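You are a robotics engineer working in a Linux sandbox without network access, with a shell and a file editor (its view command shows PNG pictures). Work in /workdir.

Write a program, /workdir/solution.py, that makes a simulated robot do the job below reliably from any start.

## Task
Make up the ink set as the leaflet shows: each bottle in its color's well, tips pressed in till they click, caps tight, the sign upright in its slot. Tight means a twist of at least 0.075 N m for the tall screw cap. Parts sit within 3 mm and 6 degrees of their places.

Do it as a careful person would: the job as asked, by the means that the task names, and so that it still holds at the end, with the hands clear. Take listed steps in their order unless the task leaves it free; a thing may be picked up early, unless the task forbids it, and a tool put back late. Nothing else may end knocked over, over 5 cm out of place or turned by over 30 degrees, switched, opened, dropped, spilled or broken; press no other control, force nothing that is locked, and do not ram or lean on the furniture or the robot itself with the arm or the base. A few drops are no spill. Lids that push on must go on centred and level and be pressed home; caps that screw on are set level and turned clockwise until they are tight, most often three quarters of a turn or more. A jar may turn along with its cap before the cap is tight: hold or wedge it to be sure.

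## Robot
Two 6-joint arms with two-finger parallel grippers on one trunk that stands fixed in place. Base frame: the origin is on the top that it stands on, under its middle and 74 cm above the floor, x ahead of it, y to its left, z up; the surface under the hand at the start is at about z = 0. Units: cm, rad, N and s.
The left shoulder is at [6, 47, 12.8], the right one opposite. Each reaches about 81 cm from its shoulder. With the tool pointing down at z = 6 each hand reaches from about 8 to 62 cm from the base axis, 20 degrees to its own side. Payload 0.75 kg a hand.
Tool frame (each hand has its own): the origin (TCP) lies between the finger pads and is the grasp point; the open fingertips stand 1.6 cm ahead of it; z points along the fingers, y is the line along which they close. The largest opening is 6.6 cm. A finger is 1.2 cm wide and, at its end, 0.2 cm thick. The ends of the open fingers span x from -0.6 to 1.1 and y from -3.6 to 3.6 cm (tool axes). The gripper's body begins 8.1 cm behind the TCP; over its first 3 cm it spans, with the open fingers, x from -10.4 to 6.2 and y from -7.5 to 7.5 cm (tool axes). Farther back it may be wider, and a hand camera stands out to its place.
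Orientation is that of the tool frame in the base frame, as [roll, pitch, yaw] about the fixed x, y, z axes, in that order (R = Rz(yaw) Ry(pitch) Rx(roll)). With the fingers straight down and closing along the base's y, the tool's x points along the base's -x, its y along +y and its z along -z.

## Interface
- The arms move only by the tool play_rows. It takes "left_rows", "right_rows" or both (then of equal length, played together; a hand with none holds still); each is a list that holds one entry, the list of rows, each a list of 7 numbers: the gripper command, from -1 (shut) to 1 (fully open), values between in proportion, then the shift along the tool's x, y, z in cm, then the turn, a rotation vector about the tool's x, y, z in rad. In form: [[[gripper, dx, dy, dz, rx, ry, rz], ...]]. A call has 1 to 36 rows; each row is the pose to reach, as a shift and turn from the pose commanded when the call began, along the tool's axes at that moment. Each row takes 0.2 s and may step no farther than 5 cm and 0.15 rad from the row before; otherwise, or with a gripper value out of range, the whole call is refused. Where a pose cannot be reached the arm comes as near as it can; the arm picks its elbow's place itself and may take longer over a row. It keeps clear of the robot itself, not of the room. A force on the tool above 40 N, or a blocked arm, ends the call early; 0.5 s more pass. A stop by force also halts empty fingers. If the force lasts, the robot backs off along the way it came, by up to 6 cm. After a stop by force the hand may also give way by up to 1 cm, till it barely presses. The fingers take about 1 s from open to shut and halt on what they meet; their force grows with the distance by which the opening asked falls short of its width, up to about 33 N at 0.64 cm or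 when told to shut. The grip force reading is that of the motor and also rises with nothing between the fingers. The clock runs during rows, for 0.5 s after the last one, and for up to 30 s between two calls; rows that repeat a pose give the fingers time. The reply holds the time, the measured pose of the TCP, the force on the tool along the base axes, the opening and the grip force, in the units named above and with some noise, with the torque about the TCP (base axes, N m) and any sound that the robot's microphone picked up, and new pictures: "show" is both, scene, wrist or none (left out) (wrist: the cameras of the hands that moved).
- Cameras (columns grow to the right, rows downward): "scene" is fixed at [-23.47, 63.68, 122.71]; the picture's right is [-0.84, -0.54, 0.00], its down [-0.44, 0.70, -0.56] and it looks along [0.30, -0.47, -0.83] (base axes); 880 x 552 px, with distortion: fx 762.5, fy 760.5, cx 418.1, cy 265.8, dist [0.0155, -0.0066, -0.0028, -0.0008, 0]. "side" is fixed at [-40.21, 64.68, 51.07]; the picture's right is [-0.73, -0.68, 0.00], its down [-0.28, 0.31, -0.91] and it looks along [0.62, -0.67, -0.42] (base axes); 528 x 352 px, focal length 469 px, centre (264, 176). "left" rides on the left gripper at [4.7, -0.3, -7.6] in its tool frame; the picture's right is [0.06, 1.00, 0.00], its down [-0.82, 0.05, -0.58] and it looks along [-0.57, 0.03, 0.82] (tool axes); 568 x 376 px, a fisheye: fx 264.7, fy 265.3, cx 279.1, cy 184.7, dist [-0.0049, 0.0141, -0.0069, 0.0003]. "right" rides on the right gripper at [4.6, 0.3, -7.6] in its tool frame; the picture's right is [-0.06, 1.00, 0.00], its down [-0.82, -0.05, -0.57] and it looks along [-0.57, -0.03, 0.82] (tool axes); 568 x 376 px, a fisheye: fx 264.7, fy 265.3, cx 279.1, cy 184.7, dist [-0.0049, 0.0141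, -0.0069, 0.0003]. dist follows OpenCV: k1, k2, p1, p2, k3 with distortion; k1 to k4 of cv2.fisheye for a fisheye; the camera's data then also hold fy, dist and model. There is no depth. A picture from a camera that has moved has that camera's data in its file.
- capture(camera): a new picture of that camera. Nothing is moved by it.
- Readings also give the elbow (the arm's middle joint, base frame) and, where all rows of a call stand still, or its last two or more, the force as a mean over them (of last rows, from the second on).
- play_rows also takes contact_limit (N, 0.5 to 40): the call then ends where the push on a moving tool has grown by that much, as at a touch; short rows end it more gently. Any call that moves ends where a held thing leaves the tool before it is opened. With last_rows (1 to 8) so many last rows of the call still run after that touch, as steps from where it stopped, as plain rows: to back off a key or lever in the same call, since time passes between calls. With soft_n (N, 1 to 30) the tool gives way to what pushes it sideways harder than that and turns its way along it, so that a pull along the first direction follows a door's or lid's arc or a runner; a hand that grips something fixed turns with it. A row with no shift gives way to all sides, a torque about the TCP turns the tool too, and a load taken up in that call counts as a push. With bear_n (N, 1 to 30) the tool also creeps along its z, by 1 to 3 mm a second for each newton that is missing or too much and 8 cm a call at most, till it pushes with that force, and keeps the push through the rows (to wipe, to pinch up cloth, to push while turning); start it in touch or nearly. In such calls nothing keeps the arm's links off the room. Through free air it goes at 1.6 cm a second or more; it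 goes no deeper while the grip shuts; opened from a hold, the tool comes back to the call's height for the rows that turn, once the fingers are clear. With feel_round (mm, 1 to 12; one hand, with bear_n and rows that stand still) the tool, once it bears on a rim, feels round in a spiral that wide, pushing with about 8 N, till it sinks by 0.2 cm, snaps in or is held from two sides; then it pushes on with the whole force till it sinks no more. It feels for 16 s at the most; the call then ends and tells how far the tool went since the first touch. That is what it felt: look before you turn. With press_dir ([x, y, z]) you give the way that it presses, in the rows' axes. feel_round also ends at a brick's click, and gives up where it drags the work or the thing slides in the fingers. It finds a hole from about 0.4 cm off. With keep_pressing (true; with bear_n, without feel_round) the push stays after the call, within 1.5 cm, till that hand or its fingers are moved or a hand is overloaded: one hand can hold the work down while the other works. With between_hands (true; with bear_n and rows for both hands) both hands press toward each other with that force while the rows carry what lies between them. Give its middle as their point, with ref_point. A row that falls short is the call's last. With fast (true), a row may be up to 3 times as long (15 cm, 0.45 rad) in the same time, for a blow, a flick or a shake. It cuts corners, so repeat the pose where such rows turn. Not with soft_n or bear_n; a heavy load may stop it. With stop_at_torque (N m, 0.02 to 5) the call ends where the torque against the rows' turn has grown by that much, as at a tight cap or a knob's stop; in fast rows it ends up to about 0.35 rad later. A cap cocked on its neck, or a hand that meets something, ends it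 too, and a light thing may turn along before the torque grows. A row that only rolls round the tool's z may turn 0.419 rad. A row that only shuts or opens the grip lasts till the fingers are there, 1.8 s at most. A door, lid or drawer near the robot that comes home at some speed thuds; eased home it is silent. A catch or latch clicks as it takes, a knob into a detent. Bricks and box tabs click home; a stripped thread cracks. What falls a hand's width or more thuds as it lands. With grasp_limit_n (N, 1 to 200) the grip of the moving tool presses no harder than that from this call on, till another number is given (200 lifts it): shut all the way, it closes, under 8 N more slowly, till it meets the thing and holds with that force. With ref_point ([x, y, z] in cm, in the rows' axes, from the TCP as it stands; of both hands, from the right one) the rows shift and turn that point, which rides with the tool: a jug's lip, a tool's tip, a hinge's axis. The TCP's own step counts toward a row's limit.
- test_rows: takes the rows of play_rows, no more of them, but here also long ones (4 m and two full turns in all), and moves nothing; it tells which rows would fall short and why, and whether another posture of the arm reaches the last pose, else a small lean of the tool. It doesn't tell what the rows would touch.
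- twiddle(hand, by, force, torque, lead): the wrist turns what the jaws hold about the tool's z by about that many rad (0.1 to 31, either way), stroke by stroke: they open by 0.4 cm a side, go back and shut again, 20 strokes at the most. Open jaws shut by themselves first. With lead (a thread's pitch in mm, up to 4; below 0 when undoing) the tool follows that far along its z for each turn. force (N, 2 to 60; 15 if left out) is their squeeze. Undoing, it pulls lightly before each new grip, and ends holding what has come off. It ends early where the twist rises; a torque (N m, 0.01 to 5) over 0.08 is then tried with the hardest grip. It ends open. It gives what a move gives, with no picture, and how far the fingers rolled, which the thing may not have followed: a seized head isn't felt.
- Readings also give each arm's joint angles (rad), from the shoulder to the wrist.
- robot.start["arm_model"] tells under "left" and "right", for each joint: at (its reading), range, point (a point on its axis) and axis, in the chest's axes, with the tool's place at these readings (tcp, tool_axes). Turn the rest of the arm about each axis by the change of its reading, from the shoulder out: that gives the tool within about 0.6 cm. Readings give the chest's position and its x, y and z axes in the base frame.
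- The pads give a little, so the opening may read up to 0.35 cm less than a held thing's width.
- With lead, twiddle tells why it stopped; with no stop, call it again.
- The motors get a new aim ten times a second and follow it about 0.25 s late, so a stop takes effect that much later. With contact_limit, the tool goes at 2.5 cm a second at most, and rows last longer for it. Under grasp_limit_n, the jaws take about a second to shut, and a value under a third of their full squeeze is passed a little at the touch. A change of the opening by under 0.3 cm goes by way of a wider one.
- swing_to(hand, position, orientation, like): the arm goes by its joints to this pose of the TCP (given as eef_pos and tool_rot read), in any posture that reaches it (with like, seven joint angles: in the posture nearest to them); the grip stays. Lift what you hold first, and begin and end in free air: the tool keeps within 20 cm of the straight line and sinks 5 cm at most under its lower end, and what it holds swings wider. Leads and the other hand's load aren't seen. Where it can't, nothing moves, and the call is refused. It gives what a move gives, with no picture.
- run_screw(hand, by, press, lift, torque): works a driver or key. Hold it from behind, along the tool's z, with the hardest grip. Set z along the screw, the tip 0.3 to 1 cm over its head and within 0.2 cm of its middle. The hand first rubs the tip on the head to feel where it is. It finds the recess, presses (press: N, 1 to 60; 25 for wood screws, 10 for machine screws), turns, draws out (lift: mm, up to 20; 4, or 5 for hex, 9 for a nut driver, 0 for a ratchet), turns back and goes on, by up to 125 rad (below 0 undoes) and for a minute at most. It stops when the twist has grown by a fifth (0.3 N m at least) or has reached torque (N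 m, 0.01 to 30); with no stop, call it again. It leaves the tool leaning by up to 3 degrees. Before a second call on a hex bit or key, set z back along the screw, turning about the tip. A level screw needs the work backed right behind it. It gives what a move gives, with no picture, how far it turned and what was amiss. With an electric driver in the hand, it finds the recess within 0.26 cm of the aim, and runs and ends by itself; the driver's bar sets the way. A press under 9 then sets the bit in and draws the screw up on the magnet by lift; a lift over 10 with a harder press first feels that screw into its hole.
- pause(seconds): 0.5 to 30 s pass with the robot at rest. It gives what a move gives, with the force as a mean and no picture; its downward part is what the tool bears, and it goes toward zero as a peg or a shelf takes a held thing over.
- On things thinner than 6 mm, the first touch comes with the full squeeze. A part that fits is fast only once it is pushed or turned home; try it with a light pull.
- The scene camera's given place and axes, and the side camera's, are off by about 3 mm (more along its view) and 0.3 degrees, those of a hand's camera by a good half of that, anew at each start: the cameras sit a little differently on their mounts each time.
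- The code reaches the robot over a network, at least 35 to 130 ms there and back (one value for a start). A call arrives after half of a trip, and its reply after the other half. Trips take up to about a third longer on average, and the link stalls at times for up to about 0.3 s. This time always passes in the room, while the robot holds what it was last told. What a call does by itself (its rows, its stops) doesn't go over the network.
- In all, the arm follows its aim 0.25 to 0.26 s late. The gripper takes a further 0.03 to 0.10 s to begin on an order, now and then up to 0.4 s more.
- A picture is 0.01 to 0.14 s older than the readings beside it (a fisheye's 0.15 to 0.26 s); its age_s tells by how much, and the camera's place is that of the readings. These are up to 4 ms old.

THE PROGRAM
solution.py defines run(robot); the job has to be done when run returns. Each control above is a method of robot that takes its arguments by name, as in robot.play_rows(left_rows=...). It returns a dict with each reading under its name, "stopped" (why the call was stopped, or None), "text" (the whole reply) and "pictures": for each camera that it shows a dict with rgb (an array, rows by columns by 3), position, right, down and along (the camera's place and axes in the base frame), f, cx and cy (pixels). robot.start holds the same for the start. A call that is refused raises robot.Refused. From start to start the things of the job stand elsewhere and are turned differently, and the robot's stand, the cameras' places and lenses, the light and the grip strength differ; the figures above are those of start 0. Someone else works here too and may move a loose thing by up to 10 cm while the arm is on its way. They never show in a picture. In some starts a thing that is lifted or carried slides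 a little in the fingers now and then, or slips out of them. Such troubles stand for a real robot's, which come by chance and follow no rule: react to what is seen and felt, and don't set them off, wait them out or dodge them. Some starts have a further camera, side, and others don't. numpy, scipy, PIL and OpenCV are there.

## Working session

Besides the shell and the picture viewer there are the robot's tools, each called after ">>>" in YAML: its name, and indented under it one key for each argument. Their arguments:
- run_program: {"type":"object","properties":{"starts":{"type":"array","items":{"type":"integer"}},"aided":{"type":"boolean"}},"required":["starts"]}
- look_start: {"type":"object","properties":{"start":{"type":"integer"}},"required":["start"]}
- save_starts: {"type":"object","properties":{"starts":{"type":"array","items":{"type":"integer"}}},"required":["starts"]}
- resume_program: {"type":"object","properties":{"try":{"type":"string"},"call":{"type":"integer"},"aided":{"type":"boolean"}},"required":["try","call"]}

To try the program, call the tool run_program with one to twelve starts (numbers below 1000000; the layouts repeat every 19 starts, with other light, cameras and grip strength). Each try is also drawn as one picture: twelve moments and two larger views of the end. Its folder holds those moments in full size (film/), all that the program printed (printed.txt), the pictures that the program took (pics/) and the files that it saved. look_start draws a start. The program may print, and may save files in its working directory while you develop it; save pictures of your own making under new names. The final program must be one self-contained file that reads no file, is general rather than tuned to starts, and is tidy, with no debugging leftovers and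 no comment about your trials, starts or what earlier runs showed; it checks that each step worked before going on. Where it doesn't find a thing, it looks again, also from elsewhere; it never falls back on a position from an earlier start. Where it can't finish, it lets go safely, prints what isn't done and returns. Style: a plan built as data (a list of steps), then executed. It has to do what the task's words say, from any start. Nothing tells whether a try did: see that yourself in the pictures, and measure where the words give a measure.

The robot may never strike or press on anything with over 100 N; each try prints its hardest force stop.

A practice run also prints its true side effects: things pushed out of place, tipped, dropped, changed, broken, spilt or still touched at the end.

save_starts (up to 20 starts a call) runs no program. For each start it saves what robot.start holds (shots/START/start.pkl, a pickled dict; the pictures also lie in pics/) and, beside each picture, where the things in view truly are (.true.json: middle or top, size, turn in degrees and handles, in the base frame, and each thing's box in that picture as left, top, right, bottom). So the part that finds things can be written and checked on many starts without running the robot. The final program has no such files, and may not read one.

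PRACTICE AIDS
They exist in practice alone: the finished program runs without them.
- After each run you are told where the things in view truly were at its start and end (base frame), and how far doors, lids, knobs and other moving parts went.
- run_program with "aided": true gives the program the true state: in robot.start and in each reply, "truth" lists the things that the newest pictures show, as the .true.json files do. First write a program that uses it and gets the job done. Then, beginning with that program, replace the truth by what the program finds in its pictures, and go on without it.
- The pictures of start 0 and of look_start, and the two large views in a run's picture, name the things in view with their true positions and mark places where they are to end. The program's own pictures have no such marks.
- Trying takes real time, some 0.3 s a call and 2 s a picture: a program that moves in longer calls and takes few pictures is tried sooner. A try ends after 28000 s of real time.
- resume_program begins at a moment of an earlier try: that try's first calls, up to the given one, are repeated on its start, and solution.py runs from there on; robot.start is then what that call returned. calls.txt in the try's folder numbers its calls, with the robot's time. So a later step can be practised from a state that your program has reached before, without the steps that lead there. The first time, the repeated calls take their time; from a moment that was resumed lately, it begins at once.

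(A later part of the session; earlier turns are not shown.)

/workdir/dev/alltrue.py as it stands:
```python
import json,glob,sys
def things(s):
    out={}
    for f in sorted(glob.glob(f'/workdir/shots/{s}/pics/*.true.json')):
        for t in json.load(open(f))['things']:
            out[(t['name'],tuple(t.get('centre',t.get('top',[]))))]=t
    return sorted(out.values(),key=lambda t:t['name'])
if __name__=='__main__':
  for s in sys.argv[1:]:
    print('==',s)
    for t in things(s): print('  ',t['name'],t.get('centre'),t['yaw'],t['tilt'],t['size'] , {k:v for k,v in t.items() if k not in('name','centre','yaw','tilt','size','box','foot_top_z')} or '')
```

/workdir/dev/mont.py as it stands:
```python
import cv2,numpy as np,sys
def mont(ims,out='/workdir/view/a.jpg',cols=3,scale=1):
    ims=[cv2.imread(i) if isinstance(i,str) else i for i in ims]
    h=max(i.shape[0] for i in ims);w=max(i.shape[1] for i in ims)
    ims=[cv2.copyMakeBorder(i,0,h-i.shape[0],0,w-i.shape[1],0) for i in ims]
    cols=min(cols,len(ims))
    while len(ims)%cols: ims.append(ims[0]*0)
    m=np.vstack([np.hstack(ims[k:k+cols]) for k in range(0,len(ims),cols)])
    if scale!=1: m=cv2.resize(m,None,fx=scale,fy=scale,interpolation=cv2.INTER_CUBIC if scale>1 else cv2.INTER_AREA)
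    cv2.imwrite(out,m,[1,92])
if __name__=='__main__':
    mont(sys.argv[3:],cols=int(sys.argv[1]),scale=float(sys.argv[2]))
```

```bash
cd /workdir/dev; cat src/p8_job.py src/p9_plan.py
```

```text
# ---------------------------------------------------------------------------------------------
# Handling parts
# ---------------------------------------------------------------------------------------------

class Job(Bench):
    def __init__(self, robot):
        super().__init__(robot)
        self.taken_from = None
        self.on_bottle = {}  # the tip and the cap that have been put on each bottle

    def lose(self, part, why):
        part.lost_at, part.pose, part.fitted = part.middle, None, False
        self.on_bottle = {key: other for key, other in self.on_bottle.items() if other is not part}
        raise Trouble(f"the {part.name} {why}")

    def confirm(self, part, views, doubt=0.25):
        """Check in fresh views that a part rests where it is thought to, and refine its pose."""
        sighting = refined(views, part, part.pose, self.solids(part), doubt)
        newest = best_of(views[-1:], part, [sighting.pose], np.zeros((1, 3)), self.solids(part))
        TRACE("confirm", part.name, round(sighting.score, 2), round(newest.score, 2), round(newest.weight), twist_between(part.pose, sighting.pose) * np.repeat([10, 57], 3), ERROR(part, sighting.pose), KEEP("confirm", part, views, part.pose, sighting.pose, self.solids(part)))
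        if newest.score < 0.4 * part.sure and newest.weight > 4:
            self.lose(part, "is not where it was")
        part.pose = sighting.pose

    def locate(self, parts):
        """Look again for those of these parts whose place is not known."""
        for part in parts:
            if part.pose is None:
                views = self.views if part.lost_at is None else self.look_at(part.lost_at, [])
                self.search([part], views, part.lost_at)

    def close_on(self, arm, part):
        arm.set_jaws(0)
        TRACE("closed", part.name, arm.opening)
        if not self.is_holding(arm, part):
            arm.set_jaws(jaws_for(part.kind))
            self.lose(part, "was not between the fingers")

    @staticmethod
    def is_holding(arm, part):
        return max(2 * part.kind.radius - 0.5, 0.03) < arm.opening < 2 * part.kind.radius + 0.2

    def reach_round(self, arm, part, grip):
        """Bring the open fingers round a part, looking at it twice on the way."""
        arm.asked_opening, views = jaws_for(part.kind), []
        self.visit(arm, arm.lifted(arm.reach(part.pose @ grip), part.kind.height - part.kind.grip + 3))
        views.append(self.look(arm))
        self.confirm(part, views)
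        arm.follow(arm.line_to(arm.lifted(arm.reach(part.pose @ grip), 0.6), step=1.2))
        views.append(self.look(arm))
        self.confirm(part, views, 0.12)
        arm.follow([arm.reach(part.pose @ grip)])
        arm.settle(part.pose @ grip, 0.08)

    def pick(self, part, move):
        arm, part.pose = move.arm, move.source
        TRACE("PICK", part.name, arm.side, "tilt", round(np.degrees(np.arctan2(move.grip[0, 2], -move.grip[2, 2]))), "cost", round(move.cost, 2), part.middle, "UL"[lean(part.pose) > 1], "->", move.target[:3, 3], "UL"[lean(move.target) > 1])
        self.reach_round(arm, part, move.grip)
        self.close_on(arm, part)
        pad = shift(*part.kind.pad)
        slip = twist_between(pad, inverse(arm.tool) @ part.pose @ move.grip @ pad)
        TRACE("slip", slip * np.repeat([10, 57], 3))
        arm.held = nudged(pad, slip * (1, 0, 1, 0, 1, 0)) @ inverse(move.grip @ pad)  # the fingers centre and align it
        arm.part, self.taken_from = part, part.pose
        arm.rise(5)

    def check_hold(self, arm):
        """See whether the held part is still there, and how it has slid in the fingers."""
        view, part = self.look(arm), arm.part
        if not self.is_holding(arm, part):
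            raise Trouble(f"the {part.name} has slipped")
        tool = view.pose @ inverse(arm.mount)
        spread = np.zeros((6, 3))
        spread[:3, 0], spread[:3, 1], spread[3:, 2] = 0.1 * tool[:3, 0], 0.1 * tool[:3, 2], 0.03 * tool[:3, 1]
        fit = fit_pose([view], part.edges, tool @ arm.held, apply(tool, part.kind.pad), spread)
        TRACE("inhand", part.name, fit.found, round(fit.share, 2), twist_between(arm.held, inverse(tool) @ fit.pose) * np.repeat([10, 57], 3), ERROR(part, tool @ arm.held), ERROR(part, fit.pose), KEEP("inhand", part, [view], tool @ arm.held, fit.pose, tool))
        arm.held = inverse(tool) @ fit.pose
        return arm.tool @ inverse(tool)

    def lower(self, arm, target, depth, close_enough):
        """Lower the held part to a pose that lies that deep within an opening, feeling round if it catches."""
        def above(height, offset=np.eye(4)):
            return arm.lifted(arm.reach(offset @ target @ inverse(arm.held)), depth + height)

        self.travel(arm, above(3.2))
        self.check_hold(arm)
        for offset in np.vstack([np.zeros((2, 3)), circle(0.17, 0, 4), circle(0.3, 0, 6)]):
            arm.follow(arm.line_to(above(1.0), step=1.0))
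            correction = shift(*offset) @ self.check_hold(arm)
            arm.follow([above(0.4, correction)])
            arm.settle(arm.tool_at(above(0.4, correction)), upright=0.25)
            arm.sink(depth + 0.4)
            short = (arm.tool @ arm.held)[2, 3] - target[2, 3]
            TRACE("LOWERED", arm.part.name, round(short, 2), offset, twist_between(target, arm.tool @ arm.held) * np.repeat([10, 57], 3))
            if not self.is_holding(arm, arm.part):
                raise Trouble(f"the {arm.part.name} has slipped")
            if short < close_enough:
                return
            arm.relax()
        raise Trouble(f"the {arm.part.name} does not go in")

    def let_go(self, arm, pose):
        part = arm.part
        arm.relax()
        arm.set_jaws(jaws_for(part.kind))
        arm.part, part.pose = None, pose
        arm.rise(part.kind.height - part.kind.grip + 3)

    def fetch(self, part, goal):
        """Take up a part in a grip that fits its goal, if need be by way of free spots on the table."""
        for _ in range(4):
            planner = GripPlanner(self.arms, part.kind, self.solids(part))
            move, direct = planner.first_move(part.pose, goal, [] if part.kind is SIGN else self.free_spots(part))
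            self.pick(part, move)
            if direct:
                return move.arm, move.target
            self.lower(move.arm, move.target, 0, 0.6)
            self.let_go(move.arm, move.target)
        raise Trouble(f"the {part.name} cannot be brought to its place")

    def recover(self):
        """After trouble: put back what is still held, note what is gone, and lift the hands clear."""
        for arm in self.arms:
            arm.relax()
            if arm.part:
                with contextlib.suppress(Trouble):
                    if self.is_holding(arm, arm.part):
                        arm.rise(3)
                        self.lower(arm, self.taken_from, arm.part.kind.depth * (arm.part is self.sign), 0.8)
                        self.let_go(arm, self.taken_from)
            if arm.part:
                part, arm.part = arm.part, None
                part.lost_at, part.pose = np.r_[arm.tool[:2, 3], floor_height(arm.tool[:2, 3]) + 1], None
                arm.set_jaws(jaws_for(part.kind))
            if arm.asked_opening == 0:
                arm.set_jaws(arm.opening + 1.5)
            if arm.tool[2, 3] < 16:
                arm.rise(5)

    # The steps of the job

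    def seat_bottle(self, colour):
        bottle = self.bottles[colour]
        self.locate([bottle])
        if bottle.pose is None:
            raise Trouble(f"the {bottle.name} is not to be found")
        arm, target = self.fetch(bottle, shift(*COLOURS[colour].well, TRAY_Z))
        self.lower(arm, target, BOTTLE.depth, 0.6)
        self.let_go(arm, target)
        self.confirm(bottle, [self.look(arm)], 0.05)
        bottle.fitted = True

    def fetch_any(self, parts, goal):
        """Take up the leftmost spare one of these parts that can be brought to the goal."""
        spare = [part for part in parts if not part.fitted]
        self.locate(spare)
        for part in sorted((part for part in spare if part.pose is not None), key=lambda part: -part.middle[1]):
            with contextlib.suppress(NoGrip):
                return self.fetch(part, goal)
        raise Trouble(f"there is no {parts[0].name} within reach")

    def press_tip_in(self, colour):
        goal = raised(self.bottles[colour].pose, TIP_HOME)
        tip = self.on_bottle.get((colour, "tip"))
        if tip:
            arm, tip.pose, grip = self.grip_from_above(tip, grip_pose(TIP, 0))
            clicks = arm.clicks
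            self.reach_round(arm, tip, raised(grip, 0.15))
            self.close_on(arm, tip)
            arm.part = tip
        else:
            arm, target = self.fetch_any(self.tips, goal)
            tip, clicks = arm.part, arm.clicks
            self.lower(arm, target, TIP.depth, 0.55)
            self.on_bottle[colour, "tip"], tip.fitted = tip, True
        for _ in range(7):
            if arm.clicks > clicks or not arm.press(3):
                break
            TRACE("  press", twist_between(goal, arm.tool @ arm.held)[:3] * 10, arm.reply[arm.side + "_wrist_force"], arm.opening)
        self.let_go(arm, goal if arm.clicks > clicks else raised(goal, 0.3))
        if arm.clicks == clicks:
            raise Trouble("the tip has not clicked")

    def put_cap_on(self, colour):
        arm, target = self.fetch_any(self.caps, raised(self.bottles[colour].pose, CAP_LOOSE))
        cap = arm.part
        self.lower(arm, target, CAP.depth, 0.4)
        self.on_bottle[colour, "cap"], cap.fitted = cap, True
        self.let_go(arm, target)

    def grip_from_above(self, part, grip):
        """The nearer arm, a spin of the part's pose, and a grip that is as upright as that arm's reach allows."""
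        arm = min(self.arms, key=lambda arm: np.linalg.norm(arm.foot()[0].pose[:3, 3] - part.middle))
        pose = shift(*part.pose[:3, 3]) @ turn(Z * heading(part.middle - arm.foot()[0].pose[:3, 3]))
        for tilt in np.arange(0, 0.15, 0.01):
            leaning = grip @ shift(z=1) @ turn(Y * -tilt) @ shift(z=-1)
            if arm.joints_for(pose @ leaning, 0.13) is not None:
                TRACE("above", arm.side, tilt, arm.joints_for(pose @ leaning))
                return arm, pose, leaning
        raise Trouble(f"no hand reaches the {part.name} from above")

    def screw_cap_on(self, colour):
        if (colour, "cap") not in self.on_bottle:
            self.put_cap_on(colour)
        cap = self.on_bottle[colour, "cap"]
        arm, cap.pose, grip = self.grip_from_above(cap, shift(z=3.1) @ pointing_down(0, 0))
        grip = grip @ turn(Z * -STROKE / 2)
        self.reach_round(arm, cap, grip)
        wound_back, turned = arm.q, 0.0
        for _ in range(6):
            self.close_on(arm, cap)
            tight, angle = self.twist(arm)
            turned += angle
            TRACE("TWISTED", tight, round(turned, 2), arm.tool[:3, 3])
            arm.relax()
            arm.set_jaws(jaws_for(CAP))
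            if tight:
                break
            arm.follow([arm.q + JOINT[ROLL] * (wound_back - arm.q)])
            arm.settle(raised(cap.pose @ grip, -min(turned * PITCH, 0.5)), 0.08, 0.25)
        arm.rise(5)
        if not tight or turned < 4:
            raise Trouble("the cap does not screw down")
        cap.pose = raised(self.bottles[colour].pose, CAP_TIGHT)
        self.confirm(cap, [self.look(arm)], 0.1)

    def twist(self, arm):
        """Turn the gripped cap clockwise by one stroke.  Tells whether it came tight, and how far it went."""
        start, clockwise = arm.q, JOINT[ROLL] * arm.sign
        arm.play([arm.aims_for([arm.q + JOINT[SHOULDER] * 0.006])[0]])
        for _ in range(8):
            left = STROKE - (arm.q - start) @ clockwise
            if left < 0.25:
                break
            aims = [arm.aim + clockwise * angle for angle in np.arange(0.12, min(left, 3), 0.12)]
            free = arm.play(aims, stop_at_torque=0.12)
            TRACE("  twist", free, round((arm.q - start) @ clockwise, 3), round((arm.aim - arm.q) @ clockwise, 3), arm.reply[arm.side + "_wrist_torque"], arm.reply[arm.side + "_wrist_force"], arm.tool[:3, 3], arm.opening)
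            if not free or (arm.aim - arm.q) @ clockwise > 0.018:
                before = arm.q
                arm.play([arm.aim + clockwise * (0.04 - (arm.aim - arm.q) @ clockwise)], 2)
                TRACE("  proof", round((arm.q - before) @ clockwise, 3), arm.reply[arm.side + "_wrist_torque"], arm.opening)
                if (arm.q - before) @ clockwise < 0.019:
                    return True, (arm.q - start) @ clockwise
        return False, (arm.q - start) @ clockwise

    def stand_sign(self):
        sign, views = self.sign, []
        sign.pose = SIGN_IN_HOLDER if sign.pose is None else sign.pose
        for _ in range(2):
            views += self.look_at(sign.middle, views)
        self.confirm(sign, views)
        arm, target = self.fetch(sign, SIGN_IN_SLOT)
        self.lower(arm, target, SIGN.depth, 0.45)
        self.let_go(arm, target)
        self.confirm(sign, [self.look(arm)])
        sign.fitted = True

    def clear_hands(self):
        for arm in self.arms:
            self.go_home(arm)


STROKE, PITCH = 5.2, 0.045


# ---------------------------------------------------------------------------------------------
# The plan
# ---------------------------------------------------------------------------------------------

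Step = namedtuple("Step", "goal action arguments needs")
ATTEMPTS = 5


def make_plan():
    """The leaflet's steps in its order, each taken through the wells from left to right."""
    colours = sorted(COLOURS, key=lambda name: (-COLOURS[name].well[1], -COLOURS[name].well[0]))
    return [Step("tray found", Job.find_station, (), None),
            Step("table surveyed", Job.survey, (), "tray found"),
            *(Step(f"{name} bottle in its well", Job.seat_bottle, (name,), "table surveyed") for name in colours),
            *(Step(f"{name} tip clicked in", Job.press_tip_in, (name,), f"{name} bottle in its well") for name in colours),
            *(Step(f"{name} cap tight", Job.screw_cap_on, (name,), f"{name} tip clicked in") for name in colours),
            Step("sign in its slot", Job.stand_sign, (), "table surveyed"),
            Step("hands clear", Job.clear_hands, (), "tray found")]


def carry_out(job, step):
    for _ in range(ATTEMPTS):
        try:
            TRACE("STEP", step.goal, CHECKPOINT(job, step))
            step.action(job, *step.arguments)
            return True
        except (Trouble, job.robot.Refused) as trouble:
            print(f"{step.goal}: {trouble}")
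            TRACE("TROUBLE", trouble)
            with contextlib.suppress(Trouble, job.robot.Refused):
                job.recover()
    return False


def run(robot):
    job, done = Job(robot), {None}
    for step in make_plan():
        if step.needs in done and carry_out(job, step):
            done.add(step.goal)
        else:
            print(f"Not done: {step.goal}")
```

```bash
cd /workdir/dev; cat build.py harness.py lib.py tr; ls . ../runs
```

```text
"""build.py final | build.py [only=regex] [resume=try:call] [extra files]"""
import glob,sys,re
src=''.join(open(f).read() for f in sorted(glob.glob('/workdir/dev/src/p*.py')))
if sys.argv[1:]==['final']:
    src=''.join(l for l in src.splitlines(True) if 'TRACE(' not in l).rstrip()+'\n'
else:
    o=dict(a.split('=',1) for a in sys.argv[1:] if '=' in a);r=o.get('resume','').split(':')
    src+=''.join(open(f).read() for f in sys.argv[1:] if '=' not in f)+open('/workdir/dev/harness.py').read()
    src+=f"_ONLY={o.get('only')!r};_RESUME={(r[0],int(r[1])) if r[0] else None}\n"
compile(src,'s','exec');open('/workdir/solution.py','w').write(src);print(len(src.splitlines()),'lines')


# ---- development harness ----
import pickle as _pk, time as _time, os as _os, re as _re, json as _json, glob as _glob, copy as _copy, traceback as _tb
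np.set_printoptions(precision=2,suppress=True,linewidth=200)
cv2.setNumThreads(1)
class _Rec:
    def __init__(s,r):
        s._r=r;s.start=r.start;s.n=0;s.t=0;s.truth=[];s.hard={};s.f=open('log.pkl','wb');_pk.dump(('start',{},r.start),s.f)
    def __getattr__(s,name):
        a=getattr(s._r,name)
        if name=='Refused': return a
        def call(**kw):
            try: o=a(**kw)
            except Exception as e:
                s.n+=1;_pk.dump((name,kw,{'refused':str(e)}),s.f);s.f.flush();TRACE('REFUSED',name,e);raise
            s.n+=1;s.t=o.get('t',s.t);o['wall']=_time.time()
            for p in (o.get('pictures') or {}).values(): p['call']=s.n
            _pk.dump((name,kw,o),s.f);s.f.flush()
            if o.get('pictures'): s.truth=o.get('truth') or []
            odd={k:v for k,v in o.items() if v and k not in('text','t','wall','pictures','truth','taken','stops so far') and not k.startswith('stopped in') and not k.startswith(('left_','right_','chest')) and 'joints allow' not in k}
            for k in [k for k in odd if 'hardest' in k]:
                if s.hard.get(k)==odd[k]: del odd[k]
                else: s.hard[k]=odd[k];print('PRESS',s.n,k,odd[k])
            if odd: TRACE('  !',name,odd)
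            return o
        return call
_rec=None;_tf=None;_OFF=None
def TRACE(*a):
    print(f'[{_rec.n} {_rec.t:.0f}s]' if _rec else '',*a,file=_tf,flush=True)
def ERROR(part,pose):
    m=middle_of(part.kind,pose);c=[t for t in _rec.truth if part.name in t['name']]
    if not c: return ''
    t=min(c,key=lambda t:np.linalg.norm(t['centre']-_OFF-m));e=m-(t['centre']-_OFF)
    return f"err{np.round(e*10,1)} tilt {np.degrees(lean(pose)):.0f}/{t['tilt']}" if np.linalg.norm(e)<3 else 'err?'
_vi=View.__init__
def _init(s,picture,pose,balance,solids=()): _vi(s,picture,pose,balance,solids);s.call=picture.get('call');s.balance=balance
View.__init__=_init
def KEEP(tag,part,views,before,after,extra):
    plain=lambda S:[tuple(x) for x in S]
    with open('keep.pkl','ab') as f:
        _pk.dump((tag,_rec.n,part.name,[(v.call,v.pose,v.balance,np.packbits(v.free>0),plain(v.solids)) for v in views],before,after,plain(extra) if isinstance(extra,list) else extra,
                  [(t['centre']-_OFF,t['yaw'],t['tilt']) for t in _rec.truth if part.name in t['name']]),f)
    return ''
def CHECKPOINT(job,step):
    st=dict(n=_rec.n,goal=step.goal,base=job.base,fixed=[tuple(x) for x in job.fixed],
        arms=[{k:v for k,v in a.__dict__.items() if k not in('robot','reply','part')} for a in job.arms],
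        parts=[{k:v for k,v in p.__dict__.items() if k not in('kind','edges','contrast','sure')} for p in job.parts],on={k:job.parts.index(p) for k,p in job.on_bottle.items()})
    with open('states.pkl','ab') as f: _pk.dump(st,f)
    return f'cpu {_time.process_time():.0f}'
def _all(f):
    f=open(f,'rb')
    while True:
        try: yield _pk.load(f)
        except Exception: return
_run=run
def run(robot):
    global _rec,_tf,_OFF
    _tf=open('trace.txt','w');_rec=_Rec(robot);t=_time.time()
    s=int(_re.search(r'start(\d+)',_os.getcwd()).group(1))%19
    _OFF=np.array([29.4+[0,5,-5,5,5,5,5,-5,5,0,0,-5,5,-5,-5,5,0,-5,0][s],[0,-5,5,5,-5,5,5,0,0,0,5,5,5,5,5,0,5,5,0][s],0])
    try:
        if not(_RESUME or _ONLY): return _run(_rec)
        plan=make_plan()
        if _RESUME:
            d=_glob.glob(f'/workdir/runs/{_RESUME[0]}')[0];now=_rec.start;_rec.start=next(_all(d+'/log.pkl'))[2]
            if 'arm_model' not in _rec.start: _rec.start=_pk.load(open(d+'/first.pkl','rb'))
            _pk.dump(_rec.start,open('first.pkl','wb'))
        job=Job(_rec)
        if _RESUME:
            st=[x for x in _all(d+'/states.pkl') if x['n']==_RESUME[1]][0];_rec.n=st['n']
            job.base=st['base'];job.fixed=[Solid(*x) for x in st['fixed']];job.on_bottle={k:job.parts[i] for k,i in st['on'].items()}
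            for a,x in zip(job.arms,st['arms']): a.__dict__.update(x);'left_opening' in now and a.note(now)
            for p,x in zip(job.parts,st['parts']): p.__dict__.update(x)
            plan=plan[[x.goal for x in plan].index(st['goal']):]
        for step in plan:
            if not _ONLY or _re.search(_ONLY+'|tray found|surveyed|hands',step.goal):
                carry_out(job,step) or print('Not done:',step.goal)
    except Exception: TRACE(_tb.format_exc());print(_tb.format_exc()[-900:])
    finally: print('real',round(_time.time()-t),'cpu',round(_time.process_time()),'calls',_rec.n)
import glob,pickle,sys,os,time
for f in glob.glob('/workdir/view/[ab].jpg'): os.remove(f)
for f in sorted(glob.glob('/workdir/dev/src/p*.py')): exec(compile(open(f).read(),f,'exec'))
from mont import mont
from alltrue import things
np.set_printoptions(precision=3,suppress=True,linewidth=200)
def start(s): return pickle.load(open(f'/workdir/shots/{s}/start.pkl','rb'))
TRACE=print
def log(run):
    f=open(glob.glob(f'/workdir/runs/{run}*/log.pkl')[0],'rb');out=[]
    while True:
        try: out.append(pickle.load(f))
        except Exception: return out
def rect(v,origin,u,w,ur,wr,res,grid=1,gain=1.):
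    a,b=np.meshgrid(np.arange(*ur,res),np.arange(wr[1],wr[0],-res));P=np.array(origin)+a[...,None]*u+b[...,None]*w
    im=np.ascontiguousarray(np.clip(sample(v.image,v.project(P))*gain,0,255).astype(np.uint8)[...,::-1])
    for x in np.arange(np.ceil(ur[0]/grid)*grid,ur[1],grid):
        for y in np.arange(np.ceil(wr[0]/grid)*grid,wr[1],grid): cv2.circle(im,(int(round((x-ur[0])/res)),int(round((wr[1]-y)/res))),2 if x==0 or y==0 else 1,(0,255,0),-1)
    return im
def fixed_view(s,n='scene'):
    o=start(s);sg=[t for t in things(s) if 'sign' in t['name']][0]['centre'];base=shift(14.3-sg[0],-sg[1])
    pic=o['pictures'][n];v=View(pic,base@camera_pose(pic),np.ones(3));w=tray_white(v);v=View(pic,v.pose,w.mean()/w)
    f=fit_pose([v],station_edges,np.eye(4),np.zeros(3),np.diag([.8,.8,.5,.006,.006,.006]));v.pose=inverse(f.pose)@v.pose;v.base=base;return v

def survey(s):
    V,D,F,base,cal=pickle.load(open(f'/workdir/runs/020_start{s}/x.pkl','rb'));return V,D,F,base,cal
def true_parts(s):
    T={}
    for n,kw,r in log(f'020_start{s}'):
        for t in r.get('truth') or []:
            k=[k for k in T if k[0]==t['name'] and np.linalg.norm(np.subtract(k[1],t['centre']))<1.5]
            T[k[0] if k else (t['name'],tuple(t['centre']))]=t
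    T=list(T.values());sg=[t for t in T if 'sign' in t['name']][0]['centre'];off=np.array([np.round((sg[0]-3.7)/5)*5+3.7-14.3,sg[1],0])
    return [(t['name'],t['centre']-off,t['yaw'],t['tilt']) for t in T]
def draw(v,items,zoom=4,size=110,gain=1.,centre=None):
    """crop round the first item, with model edges"""
    P=[]
    for model,pose in items:
        P+=[v.project(apply(pose,e.points)) for e in model(apply(inverse(pose),v.eye))]
    c=(np.vstack(P).max(0)+np.vstack(P).min(0))/2 if centre is None else v.project(centre)
    g=np.stack(np.meshgrid(*[np.arange(size*zoom)/zoom-size/2]*2),-1)+c
    im=np.ascontiguousarray(np.clip(sample(v.image,g)*gain+(sample(v.free,g)<.9)[...,None]*np.array([0,0,60]),0,255).astype(np.uint8)[...,::-1])
    for k,Q in enumerate(P):
        for p in (Q-c+size/2)*zoom: cv2.circle(im,tuple(int(round(x)) for x in p),1,[(0,255,0),(0,0,255),(255,255,0),(255,0,255)][k%4],-1)
    return im
def hand_view(rec,balance=np.ones(3)):
    tag,pic,pose,m,o=rec;v=View(pic,m,balance)
    for s in(-1,1): v.cover((np.vstack([FINGER_OUTLINE,FINGER_ROOT])+Y*o/2)*(1,s,1))
    v.pose=pose;return v

def replay(s):
    """views of a survey run, recalibrated"""
    global TRACE
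    TRACE=lambda *a:None
    V,D,F,base,cal=survey(s)
    class Rb: start=log(f'020_start{s}')[0][2]
    A={k:Arm(Rb,k,base) for k in('left','right')};home=np.array([.1,-.45,1.9,0,1.6,0])
    for a in A.values(): a.calibrate_mount(Rb.start['pictures'][a.side]);a.q=home
    fixed=moved(base,MAST)+A['left'].foot()+A['right'].foot()+FIXTURES[3:4]+moved(shift(HOLDER_X,0,1.2)@turn(Y*.05),SIGN.solids);vs=[]
    for rec,(side,q) in zip(V,D):
        for a in A.values(): a.q=home
        a=A[side];a.q=q;vs.append(a.view(rec[1],fixed+A['left'].limbs()+A['right'].limbs(),[]))
    for a in A.values(): a.q=home
    for n,pic in F.items():
        v=View(pic,base@camera_pose(pic),np.ones(3),fixed+[x for a in A.values() for x in a.limbs()+a.hand()]);v.whiten()
        f=fit_pose([v],station_edges,np.eye(4),np.zeros(3),np.diag([.8,.8,.5,.006,.006,.006]));v.pose=inverse(f.pose)@v.pose;vs.append(v)
    return vs,base,fixed

def scatter(x,y,c=None,title='',xr=None,yr=None,size=(420,300),line=False):
    W,H=size;im=np.full((H,W,3),255,np.uint8);x=np.asarray(x,float);y=np.asarray(y,float)
    xr=xr or (x.min(),x.max()+1e-9);yr=yr or (y.min(),y.max()+1e-9)
    P=lambda a,b:(int(35+(a-xr[0])/(xr[1]-xr[0])*(W-45)),int(H-20-(b-yr[0])/(yr[1]-yr[0])*(H-35)))
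    def ticks(r):
        s=10**np.floor(np.log10((r[1]-r[0])/4));s*=[m for m in(1,2,5,10) if (r[1]-r[0])/(s*m)<9][0];return np.arange(np.ceil(r[0]/s)*s,r[1]+1e-9,s)
    for t in ticks(xr): cv2.line(im,P(t,yr[0]),P(t,yr[1]),(225,)*3);cv2.putText(im,f'{round(t,6):g}',(P(t,0)[0]-10,H-5),0,.35,(0,0,0))
    for t in ticks(yr): cv2.line(im,P(xr[0],t),P(xr[1],t),(225,)*3);cv2.putText(im,f'{round(t,6):g}',(2,P(0,t)[1]+4),0,.35,(0,0,0))
    C=[(255,0,0),(0,0,255),(0,160,0),(0,0,0),(200,0,200),(0,160,220),(160,160,0)]
    for i,(a,b) in enumerate(zip(x,y)): cv2.circle(im,P(np.clip(a,*xr),np.clip(b,*yr)),2,C[0 if c is None else int(c[i])%7],-1)
    cv2.putText(im,title,(40,12),0,.45,(0,0,0));return im

def _all(f):
    f=open(f,'rb')
    while True:
        try: yield pickle.load(f)
        except Exception: return
@functools.lru_cache(3)
def pics(run):
    return {p.get('call',i):p for i,(n,kw,r) in enumerate(_all(f'/workdir/runs/{run}/log.pkl')) for p in (r.get('pictures') or {}).values()}
def make_part(name):
    c=name.split()[0]
    if c in COLOURS: return Part(name,BOTTLE,bottle_edges(COLOURS[c]),bottle_contrast(COLOURS[c]),.3)
    return {'tip':Part(name,TIP,tip_edges,tip_contrast,.35),'cap':Part(name,CAP,cap_edges,cap_contrast,.6),'sign':Part(name,SIGN,sign_edges,cap_contrast,.4)}[name]
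class K: pass
def kept(run,tag=None,name='',calls=None):
    for t,n,nm,vs,before,after,extra,truth in _all(f'/workdir/runs/{run}/keep.pkl'):
        if (tag and t!=tag) or name not in nm or (calls and n not in calls): continue
        k=K();k.run,k.tag,k.n,k.part,k.before,k.after=run,t,n,make_part(nm),before,after;k.views=[]
        k.extra=[Solid(*x) for x in extra] if isinstance(extra,list) else extra
        for call,pose,bal,free,sol in vs:
            v=View(pics(run)[call],pose,bal,[Solid(*x) for x in sol]);v.free=np.unpackbits(free)[:v.free.size].reshape(v.free.shape).astype(np.float32);v.call=call;k.views.append(v)
        m=middle_of(k.part.kind,after);k.truths=truth;k.truth=min(truth,key=lambda t:np.linalg.norm(t[0]-m),default=None)
        if k.truth and np.linalg.norm(k.truth[0]-m)>3: k.truth=None
        yield k
def label(im,t): cv2.putText(im,str(t),(4,14),0,.5,(0,255,255),1);return im
def raw(run,*calls): return [label(np.ascontiguousarray(pics(run)[c]['rgb'][...,::-1]),c) for c in calls]
ERROR=KEEP=lambda *a:''
#!/bin/bash
# tr run from to [exclude regex]
awk -F'[[ ]' -v a=$2 -v b=$3 '$2>=a && $2<=b' /workdir/runs/$1/trace.txt | grep -Ev "${4:-follow|settle| view }" | sed -E 's/ +/ /g; s/\[ /[/g; s/ \]/]/g' | cut -c1-${W:-170}
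.:
__pycache__
alltrue.py
base.py
build.py
bundle.py
fingerfit.py
fr.pkl
fr.py
fr2.pkl
harness.py
kinfit.py
lib.py
mont.py
o1.txt
o2.txt
plot.py
poses.pkl
src
src_old
t.py
t2.py
t_station.py
tr
tray0.py
tray1.py
x1.py
x2.py
x3.py
x4.py
x5.py

../runs:
002_start8
003_start8
004_start0
004_start9
005_start8
006_start8
007_start8
008_start8
009_start8
010_start8
011_start8
012_start8
013_start8
014_start8
015_start8
016_start8
017_start8
018_start8
019_start8
020_start19
020_start20
020_start21
020_start22
020_start24
020_start26
020_start28
020_start29
020_start32
020_start37
021_start0
021_start3
021_start8
```

```bash
cd /workdir/dev; grep -E "STEP|TROUBLE" ../runs/021_start8/trace.txt | cut -c1-100 | head -70; echo; grep -E "STEP|TROUBLE" ../runs/021_start0/trace.txt | cut -c1-100 | head -60
```

```text
[0 0s] STEP tray found cpu 1
[3 6s] STEP table surveyed cpu 1
[37 112s] STEP green bottle in its well cpu 49
[63 147s] STEP red bottle in its well cpu 50
[91 177s] STEP blue bottle in its well cpu 51
[117 210s] STEP orange bottle in its well cpu 52
[144 244s] STEP purple bottle in its well cpu 53
[172 281s] STEP yellow bottle in its well cpu 54
[199 314s] STEP green tip clicked in cpu 55
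[266 389s] STEP red tip clicked in cpu 56
[409 531s] TROUBLE the tip does not go in
[424 548s] STEP red tip clicked in cpu 59
[574 694s] TROUBLE the tip has not clicked
[576 695s] STEP red tip clicked in cpu 62
[593 721s] STEP blue tip clicked in cpu 62
[725 852s] TROUBLE the tip does not go in
[741 871s] STEP blue tip clicked in cpu 65
[770 903s] TROUBLE the tip has not clicked
[773 906s] STEP blue tip clicked in cpu 66
[776 917s] TROUBLE the tip is not where it was
[778 918s] STEP blue tip clicked in cpu 66
[814 1022s] TROUBLE the right arm was stopped on its way
[817 1025s] STEP blue tip clicked in cpu 86
[912 1259s] TROUBLE the tip has not clicked
[915 1262s] STEP orange tip clicked in cpu 136
[998 1476s] STEP purple tip clicked in cpu 190
[1045 1558s] STEP yellow tip clicked in cpu 199
[1045 1558s] TROUBLE there is no tip within reach
[1048 1561s] STEP yellow tip clicked in cpu 200
[1048 1561s] TROUBLE there is no tip within reach
[1050 1563s] STEP yellow tip clicked in cpu 200
[1050 1563s] TROUBLE there is no tip within reach
[1052 1565s] STEP yellow tip clicked in cpu 200
[1052 1565s] TROUBLE there is no tip within reach
[1054 1567s] STEP yellow tip clicked in cpu 200
[1054 1567s] TROUBLE there is no tip within reach
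[1056 1568s] STEP green cap tight cpu 200
[1218 1723s] TROUBLE the cap does not go in
[1234 1742s] STEP green cap tight cpu 203
[1275 1801s] TROUBLE row 1 steps farther than a row can; nothing moved
[1278 1804s] STEP green cap tight cpu 205
[1291 1832s] TROUBLE row 1 steps farther than a row can; nothing moved
[1294 1835s] STEP green cap tight cpu 205
[1319 1873s] TROUBLE the cap does not screw down
[1321 1875s] STEP green cap tight cpu 206
[1343 1903s] TROUBLE the cap does not screw down
[1345 1905s] STEP red cap tight cpu 206
[1397 1978s] TROUBLE row 1 steps farther than a row can; nothing moved
[1400 1982s] STEP red cap tight cpu 208
[1415 2011s] TROUBLE row 1 steps farther than a row can; nothing moved
[1418 2014s] STEP red cap tight cpu 208
[1431 2039s] TROUBLE the cap does not screw down
[1433 2041s] STEP red cap tight cpu 209
[1449 2062s] TROUBLE the cap does not screw down
[1451 2063s] STEP red cap tight cpu 209
[1474 2098s] TROUBLE row 1 steps farther than a row can; nothing moved
[1477 2101s] STEP orange cap tight cpu 210
[1480 2111s] TROUBLE the cap is not where it was
[1483 2114s] STEP orange cap tight cpu 210
[1623 2250s] TROUBLE the cap does not go in
[1643 2274s] STEP orange cap tight cpu 214
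[1771 2393s] TROUBLE the cap does not go in
[1786 2411s] STEP orange cap tight cpu 217
[1918 2536s] TROUBLE the cap does not go in
[1937 2559s] STEP orange cap tight cpu 219
[2059 2674s] TROUBLE the cap does not go in
[2076 2695s] STEP purple cap tight cpu 222
[2113 2745s] TROUBLE row 1 steps farther than a row can; nothing moved
[2116 2748s] STEP purple cap tight cpu 223
[2129 2776s] TROUBLE row 1 steps farther than a row can; nothing moved

[0 0s] STEP tray found cpu 1
[3 7s] STEP table surveyed cpu 1
[72 265s] TROUBLE the right arm was stopped on its way
[75 268s] STEP table surveyed cpu 113
[140 466s] TROUBLE the left hand has no clear way
[143 474s] STEP table surveyed cpu 170
[177 550s] STEP green bottle in its well cpu 178
[206 596s] STEP red bottle in its well cpu 179
[249 652s] STEP blue bottle in its well cpu 181
[274 684s] STEP orange bottle in its well cpu 182
[304 720s] STEP purple bottle in its well cpu 183
[334 762s] STEP yellow bottle in its well cpu 184
[364 802s] STEP green tip clicked in cpu 185
[385 828s] STEP red tip clicked in cpu 186
[407 857s] STEP blue tip clicked in cpu 187
[429 890s] STEP orange tip clicked in cpu 188
[449 915s] STEP purple tip clicked in cpu 189
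[496 983s] TROUBLE the tip has not clicked
[499 986s] STEP purple tip clicked in cpu 191
[517 1008s] TROUBLE the tip has not clicked
[519 1009s] STEP purple tip clicked in cpu 191
[531 1022s] STEP yellow tip clicked in cpu 191
[556 1052s] STEP green cap tight cpu 192
[593 1111s] TROUBLE row 1 steps farther than a row can; nothing moved
[596 1114s] STEP green cap tight cpu 193
[610 1143s] TROUBLE row 1 steps farther than a row can; nothing moved
[613 1146s] STEP green cap tight cpu 194
[641 1189s] TROUBLE the cap does not screw down
[643 1191s] STEP green cap tight cpu 194
[658 1211s] TROUBLE the cap does not screw down
[660 1212s] STEP green cap tight cpu 195
[687 1249s] TROUBLE row 1 steps farther than a row can; nothing moved
[690 1252s] STEP red cap tight cpu 195
[744 1330s] TROUBLE row 1 steps farther than a row can; nothing moved
[747 1334s] STEP red cap tight cpu 197
[760 1363s] TROUBLE row 1 steps farther than a row can; nothing moved
[763 1366s] STEP red cap tight cpu 197
[776 1393s] TROUBLE the cap does not screw down
[778 1395s] STEP red cap tight cpu 197
[804 1427s] TROUBLE the cap does not screw down
[806 1429s] STEP red cap tight cpu 198
[824 1450s] TROUBLE the cap does not screw down
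[826 1452s] STEP blue cap tight cpu 198
[987 1609s] TROUBLE the cap does not go in
[1002 1626s] STEP blue cap tight cpu 201
[1103 1723s] TROUBLE the cap does not go in
[1118 1742s] STEP blue cap tight cpu 204
[1222 1841s] TROUBLE the cap does not go in
[1242 1864s] STEP blue cap tight cpu 206
[1372 1989s] TROUBLE the cap does not go in
[1389 2008s] STEP blue cap tight cpu 209
[1502 2116s] TROUBLE the cap does not go in
[1517 2134s] STEP orange cap tight cpu 212
[1554 2189s] TROUBLE row 1 steps farther than a row can; nothing moved
[1557 2192s] STEP orange cap tight cpu 213
[1570 2221s] TROUBLE row 1 steps farther than a row can; nothing moved
[1573 2224s] STEP orange cap tight cpu 213
[1588 2252s] TROUBLE the cap does not screw down
[1590 2254s] STEP orange cap tight cpu 214
[1614 2285s] TROUBLE the cap does not screw down
```

View /workdir/start0/pics/000_scene.png

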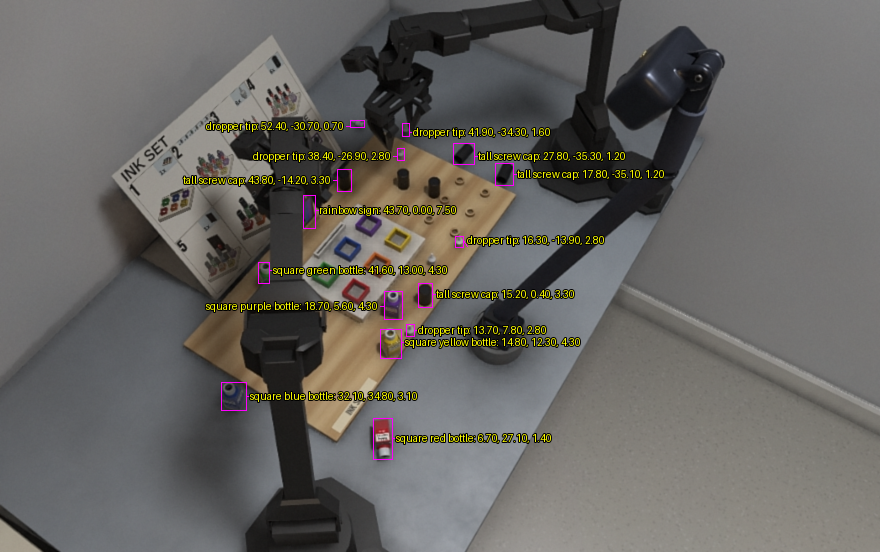

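```bash
cd /workdir/dev; ./tr 021_start8 199 290 "follow| view " | head -120
```

```text
[199 314s] confirm yellow bottle 0.65 0.65 13 [0.6 -0.29 0.06 0. 0. 0.05] err[0.6 -0.3 0.3] tilt 0/0 
[199 314s] STEP green tip clicked in cpu 55
[199 314s] PICK tip right tilt -22 cost 2.29 [16.17 -6.89 2.83] U -> [3.43 7.01 8.72] U
[199 314s] travel left 0 0 1.7 [0.1 -0.45 1.9 0. 1.6 0.]
[200 320s] travel right 0 0 0.8 [0.68 0.67 1.1 0.18 1.05 2.51]
[202 325s] confirm tip 0.66 0.66 16 [0.27 -0.14 0.03 0. 0. 0.] err[1. -0. 0.3] tilt 0/0 
[204 327s] confirm tip 0.74 0.74 20 [0.04 -0.05 0.11 0. 0. 0.] err[1. -0.1 0.4] tilt 0/0 
[205 328s] settle [-1.57 -0.21 -0.3 -0.12 0.15 0.11]
[206 329s] settle [1.34 0.62 2.21 0.18 -0.46 -0.27]
[207 330s] settle [0.53 0.35 1.99 0.1 -0.2 -0.34]
[208 331s] settle [0.45 0.36 1.61 0.09 -0.19 -0.34]
[209 332s] settle [0.46 0.37 1.22 0.08 -0.18 -0.35]
[210 333s] settle [0.34 0.25 0.7 -0. -0.15 -0.34]
[211 334s] closed tip 1.34
[211 334s] slip [-0.52 -0.53 -0.29 0. -0.24 0.25]
[212 336s] travel right 10 3 1.5 [0.97 0.83 0.6 0.18 1.4 2.49]
[214 340s] inhand tip 13 0.93 [0.44 -0. -0.11 -0. -0.15 0.] err[0.1 -0.3 -0.6] tilt 0/0 err[0.1 0.1 -0.3] tilt 0/0 
[216 342s] inhand tip 8 0.57 [-0.09 0. -0.09 -0. 0.01 0.] err[0.2 -0.3 -0.8] tilt 0/0 err[0.2 -0.4 -0.7] tilt 0/0 
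[217 344s] settle [0.16 0.06 3.41 -0.04 0.03 0.12]
[218 345s] settle [1.24 0.5 -0.43 -0.13 0.11 -0.04]
[219 346s] settle [1.13 0.31 -1.32 -0.2 0.2 -0.01]
[220 347s] settle [-0.47 0.57 -3.47 -0.16 0.77 -0.02]
[221 348s] settle [-0.65 -0.35 -1.1 -0.27 0.57 0.03]
[222 348s] settle [0.75 -0.07 0.19 -0.04 0.22 -0.25]
[224 350s] sink 0.35 -0.09 [3.58 6.47] [0.7, 2.6, -3.4] 1.34
[225 351s] sink 0.7 -0.07 [3.67 6.59] [11.4, 16.8, 2.4] 1.34
[225 351s] LOWERED tip 1.27 [0. 0. 0.] [2.75 4.32 12.7 0.96 -1.05 0.14]
[228 354s] inhand tip 12 0.86 [0.19 0. -0.02 0. -0.06 0.] err[-0.4 -0.1 -0.] tilt 1/1 err[-0.4 0.1 0.1] tilt 1/1 
[229 355s] settle [-0.34 -1.43 -3.81 -0.53 0.18 0.08]
[230 356s] settle [-0.87 0.99 2.77 0.38 0.11 0.03]
[231 357s] settle [-0.03 0.46 1.45 0.2 -0.15 0.03]
[232 358s] sink 0.35 0.16 [3.53 6.18] [4.9, 8.2, -2.4] 1.34
[233 358s] sink 0.7 0.21 [3.54 6.19] [11.0, 17.0, 2.6] 1.34
[233 358s] LOWERED tip 0.76 [0. 0. 0.] [1.05 0.17 7.62 0.1 -0.03 -0.11]
[236 361s] inhand tip 4 0.29 [-0.54 -0. -0.34 -0. 0.13 0.] err[-0.2 -0.3 0.2] tilt 0/0 err[-0.2 -1. 0.4] tilt 0/0 
[237 362s] settle [0.19 0.07 -0.81 0.01 0.01 -0.33]
[238 363s] sink 0.35 -0.01 [3.61 6.41] [10.1, 15.1, 1.7] 1.34
[239 364s] sink 0.7 0.15 [3.59 6.42] [11.4, 17.1, 3.2] 1.34
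[239 364s] LOWERED tip 1.04 [0.17 0. 0.] [1.64 1.84 10.36 0.35 -0.35 0.49]
[242 366s] inhand tip 8 0.57 [0.67 -0. 0.25 0. -0.2 0.] err[-0.1 -1.5 -0.5] tilt 0/0 err[-0.1 -0.7 -0.5] tilt 0/0 
[243 367s] settle [-0.9 0.48 -2.53 0.02 0.17 -0.02]
[244 368s] settle [0.37 -0.52 2.25 0.25 -0.24 -0.13]
[245 369s] settle [1.16 0.98 5.17 0.79 -0.37 -0.31]
[246 370s] settle [-0.75 0.45 2.08 0.42 0.28 -0.1]
[247 371s] settle [-0.18 0.01 1.26 0.27 0.17 -0.14]
[248 372s] sink 0.35 0.11 [3.47 6.49] [13.3, 19.5, 2.5] 1.34
[249 373s] sink 0.7 0.31 [3.47 6.47] [12.8, 18.6, 2.1] 1.34
[250 374s] sink 1.05 0.31 [3.46 6.54] [12.6, 17.7, 3.5] 1.34
[250 374s] LOWERED tip 0.68 [0. 0.17 0.] [0.39 3.97 6.78 0.77 -0.36 -0.05]
[253 376s] inhand tip 8 0.57 [0.05 -0. -0.01 0. -0.02 -0.] err[-0.4 -0.8 -0.5] tilt 0/0 err[-0.4 -0.7 -0.4] tilt 0/0 
[254 378s] settle [-0.53 -2.29 -3.78 -0.55 -0.05 -0.17]
[255 378s] settle [1.4 0.29 2.54 0.59 -0.44 -0.42]
[256 380s] settle [0.92 0.88 1.1 0.26 0.09 -0.28]
[257 380s] settle [0.29 -0.07 -0.96 0.03 0.35 -0.29]
[258 381s] sink 0.35 0.48 [3.04 6.01] [12.5, 18.0, 3.0] 1.34
[259 382s] sink 0.7 0.55 [3.14 6.02] [12.0, 16.9, 3.9] 1.34
[260 383s] sink 1.05 0.61 [3.18 6.06] [11.3, 16.1, 4.4] 1.34
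[261 384s] sink 1.4 0.71 [3.29 6.09] [3.0, 2.3, 11.8] 1.34
[261 384s] LOWERED tip 0.51 [-0.17 0. 0.] [-1.25 -0.52 5.13 0.68 -0.65 0.4]
[262 385s] press [-0.78 -0.99 1.35] [10.1, 13.0, 17.7] 1.34
[263 386s] ! play_rows {'heard': 'snap'}
[263 386s] press [-1.42 -2.51 1.41] [-3.9, -6.3, 11.5] 1.34
[266 389s] STEP red tip clicked in cpu 56
[266 389s] PICK tip right tilt 15 cost 1.44 [13.35 -12.49 2.83] U -> [-3.4 7.05 8.71] U
[266 389s] travel right 0 6 1.9 [0.7 0.54 1.29 -0.01 1.07 -0.15]
[268 395s] confirm tip 0.64 0.64 17 [-0.81 -0.57 -0.01 0. 0. 0.] err? 
[270 398s] confirm tip 0.6 0.51 20 [-0. -0.08 0.08 0. 0. 0.] err? 
[271 399s] settle [0.14 -1.61 -1.29 -0.4 0.26 0.23]
[272 400s] settle [0.02 -0.1 0.01 0.14 0.31 0.03]
[273 401s] closed tip 1.34
[273 401s] slip [-1.09 -0.27 -0.63 -0.27 -0.18 0.06]
[274 403s] travel right 0 3 1.9 [1.15 0.77 0.67 -0.03 1.47 -0.09]
[276 407s] inhand tip 24 0.83 [-1.33 0. 0.41 -0. -2.22 -0.] err? err? 
[278 409s] inhand tip 26 0.9 [0.03 -0. 0.07 0. 0.05 -0.] err? err? 
[279 410s] settle [0.47 0.67 2.97 0.29 -0.36 -0.19]
[280 411s] settle [0.12 0.02 1.14 -0.14 -0.09 -0.37]
[281 412s] sink 0.35 0.24 [-3.54 6.93] [8.4, 18.5, 3.0] 1.34
[282 413s] sink 0.7 0.29 [-3.54 6.95] [8.2, 17.9, 3.5] 1.34
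[283 414s] sink 1.05 0.36 [-3.51 6.99] [9.1, 19.0, 5.8] 1.34
[283 414s] LOWERED tip 0.6 [0. 0. 0.] [-0.59 1. 6. 0.73 -0.03 0.54]
[286 416s] inhand tip 22 0.76 [-0.22 0. 0.09 -0. -0.38 0.] err? err? 
[287 418s] settle [-1.09 0.28 -0.8 0.03 0.05 0.08]
[288 418s] settle [0.9 1. 1.36 0.41 -0.33 0.02]
[289 419s] settle [-0.02 -0.23 2.65 0.11 -0.14 -0.04]
[290 420s] settle [0.23 0.93 1.91 0.45 -0.15 -0.05]
```

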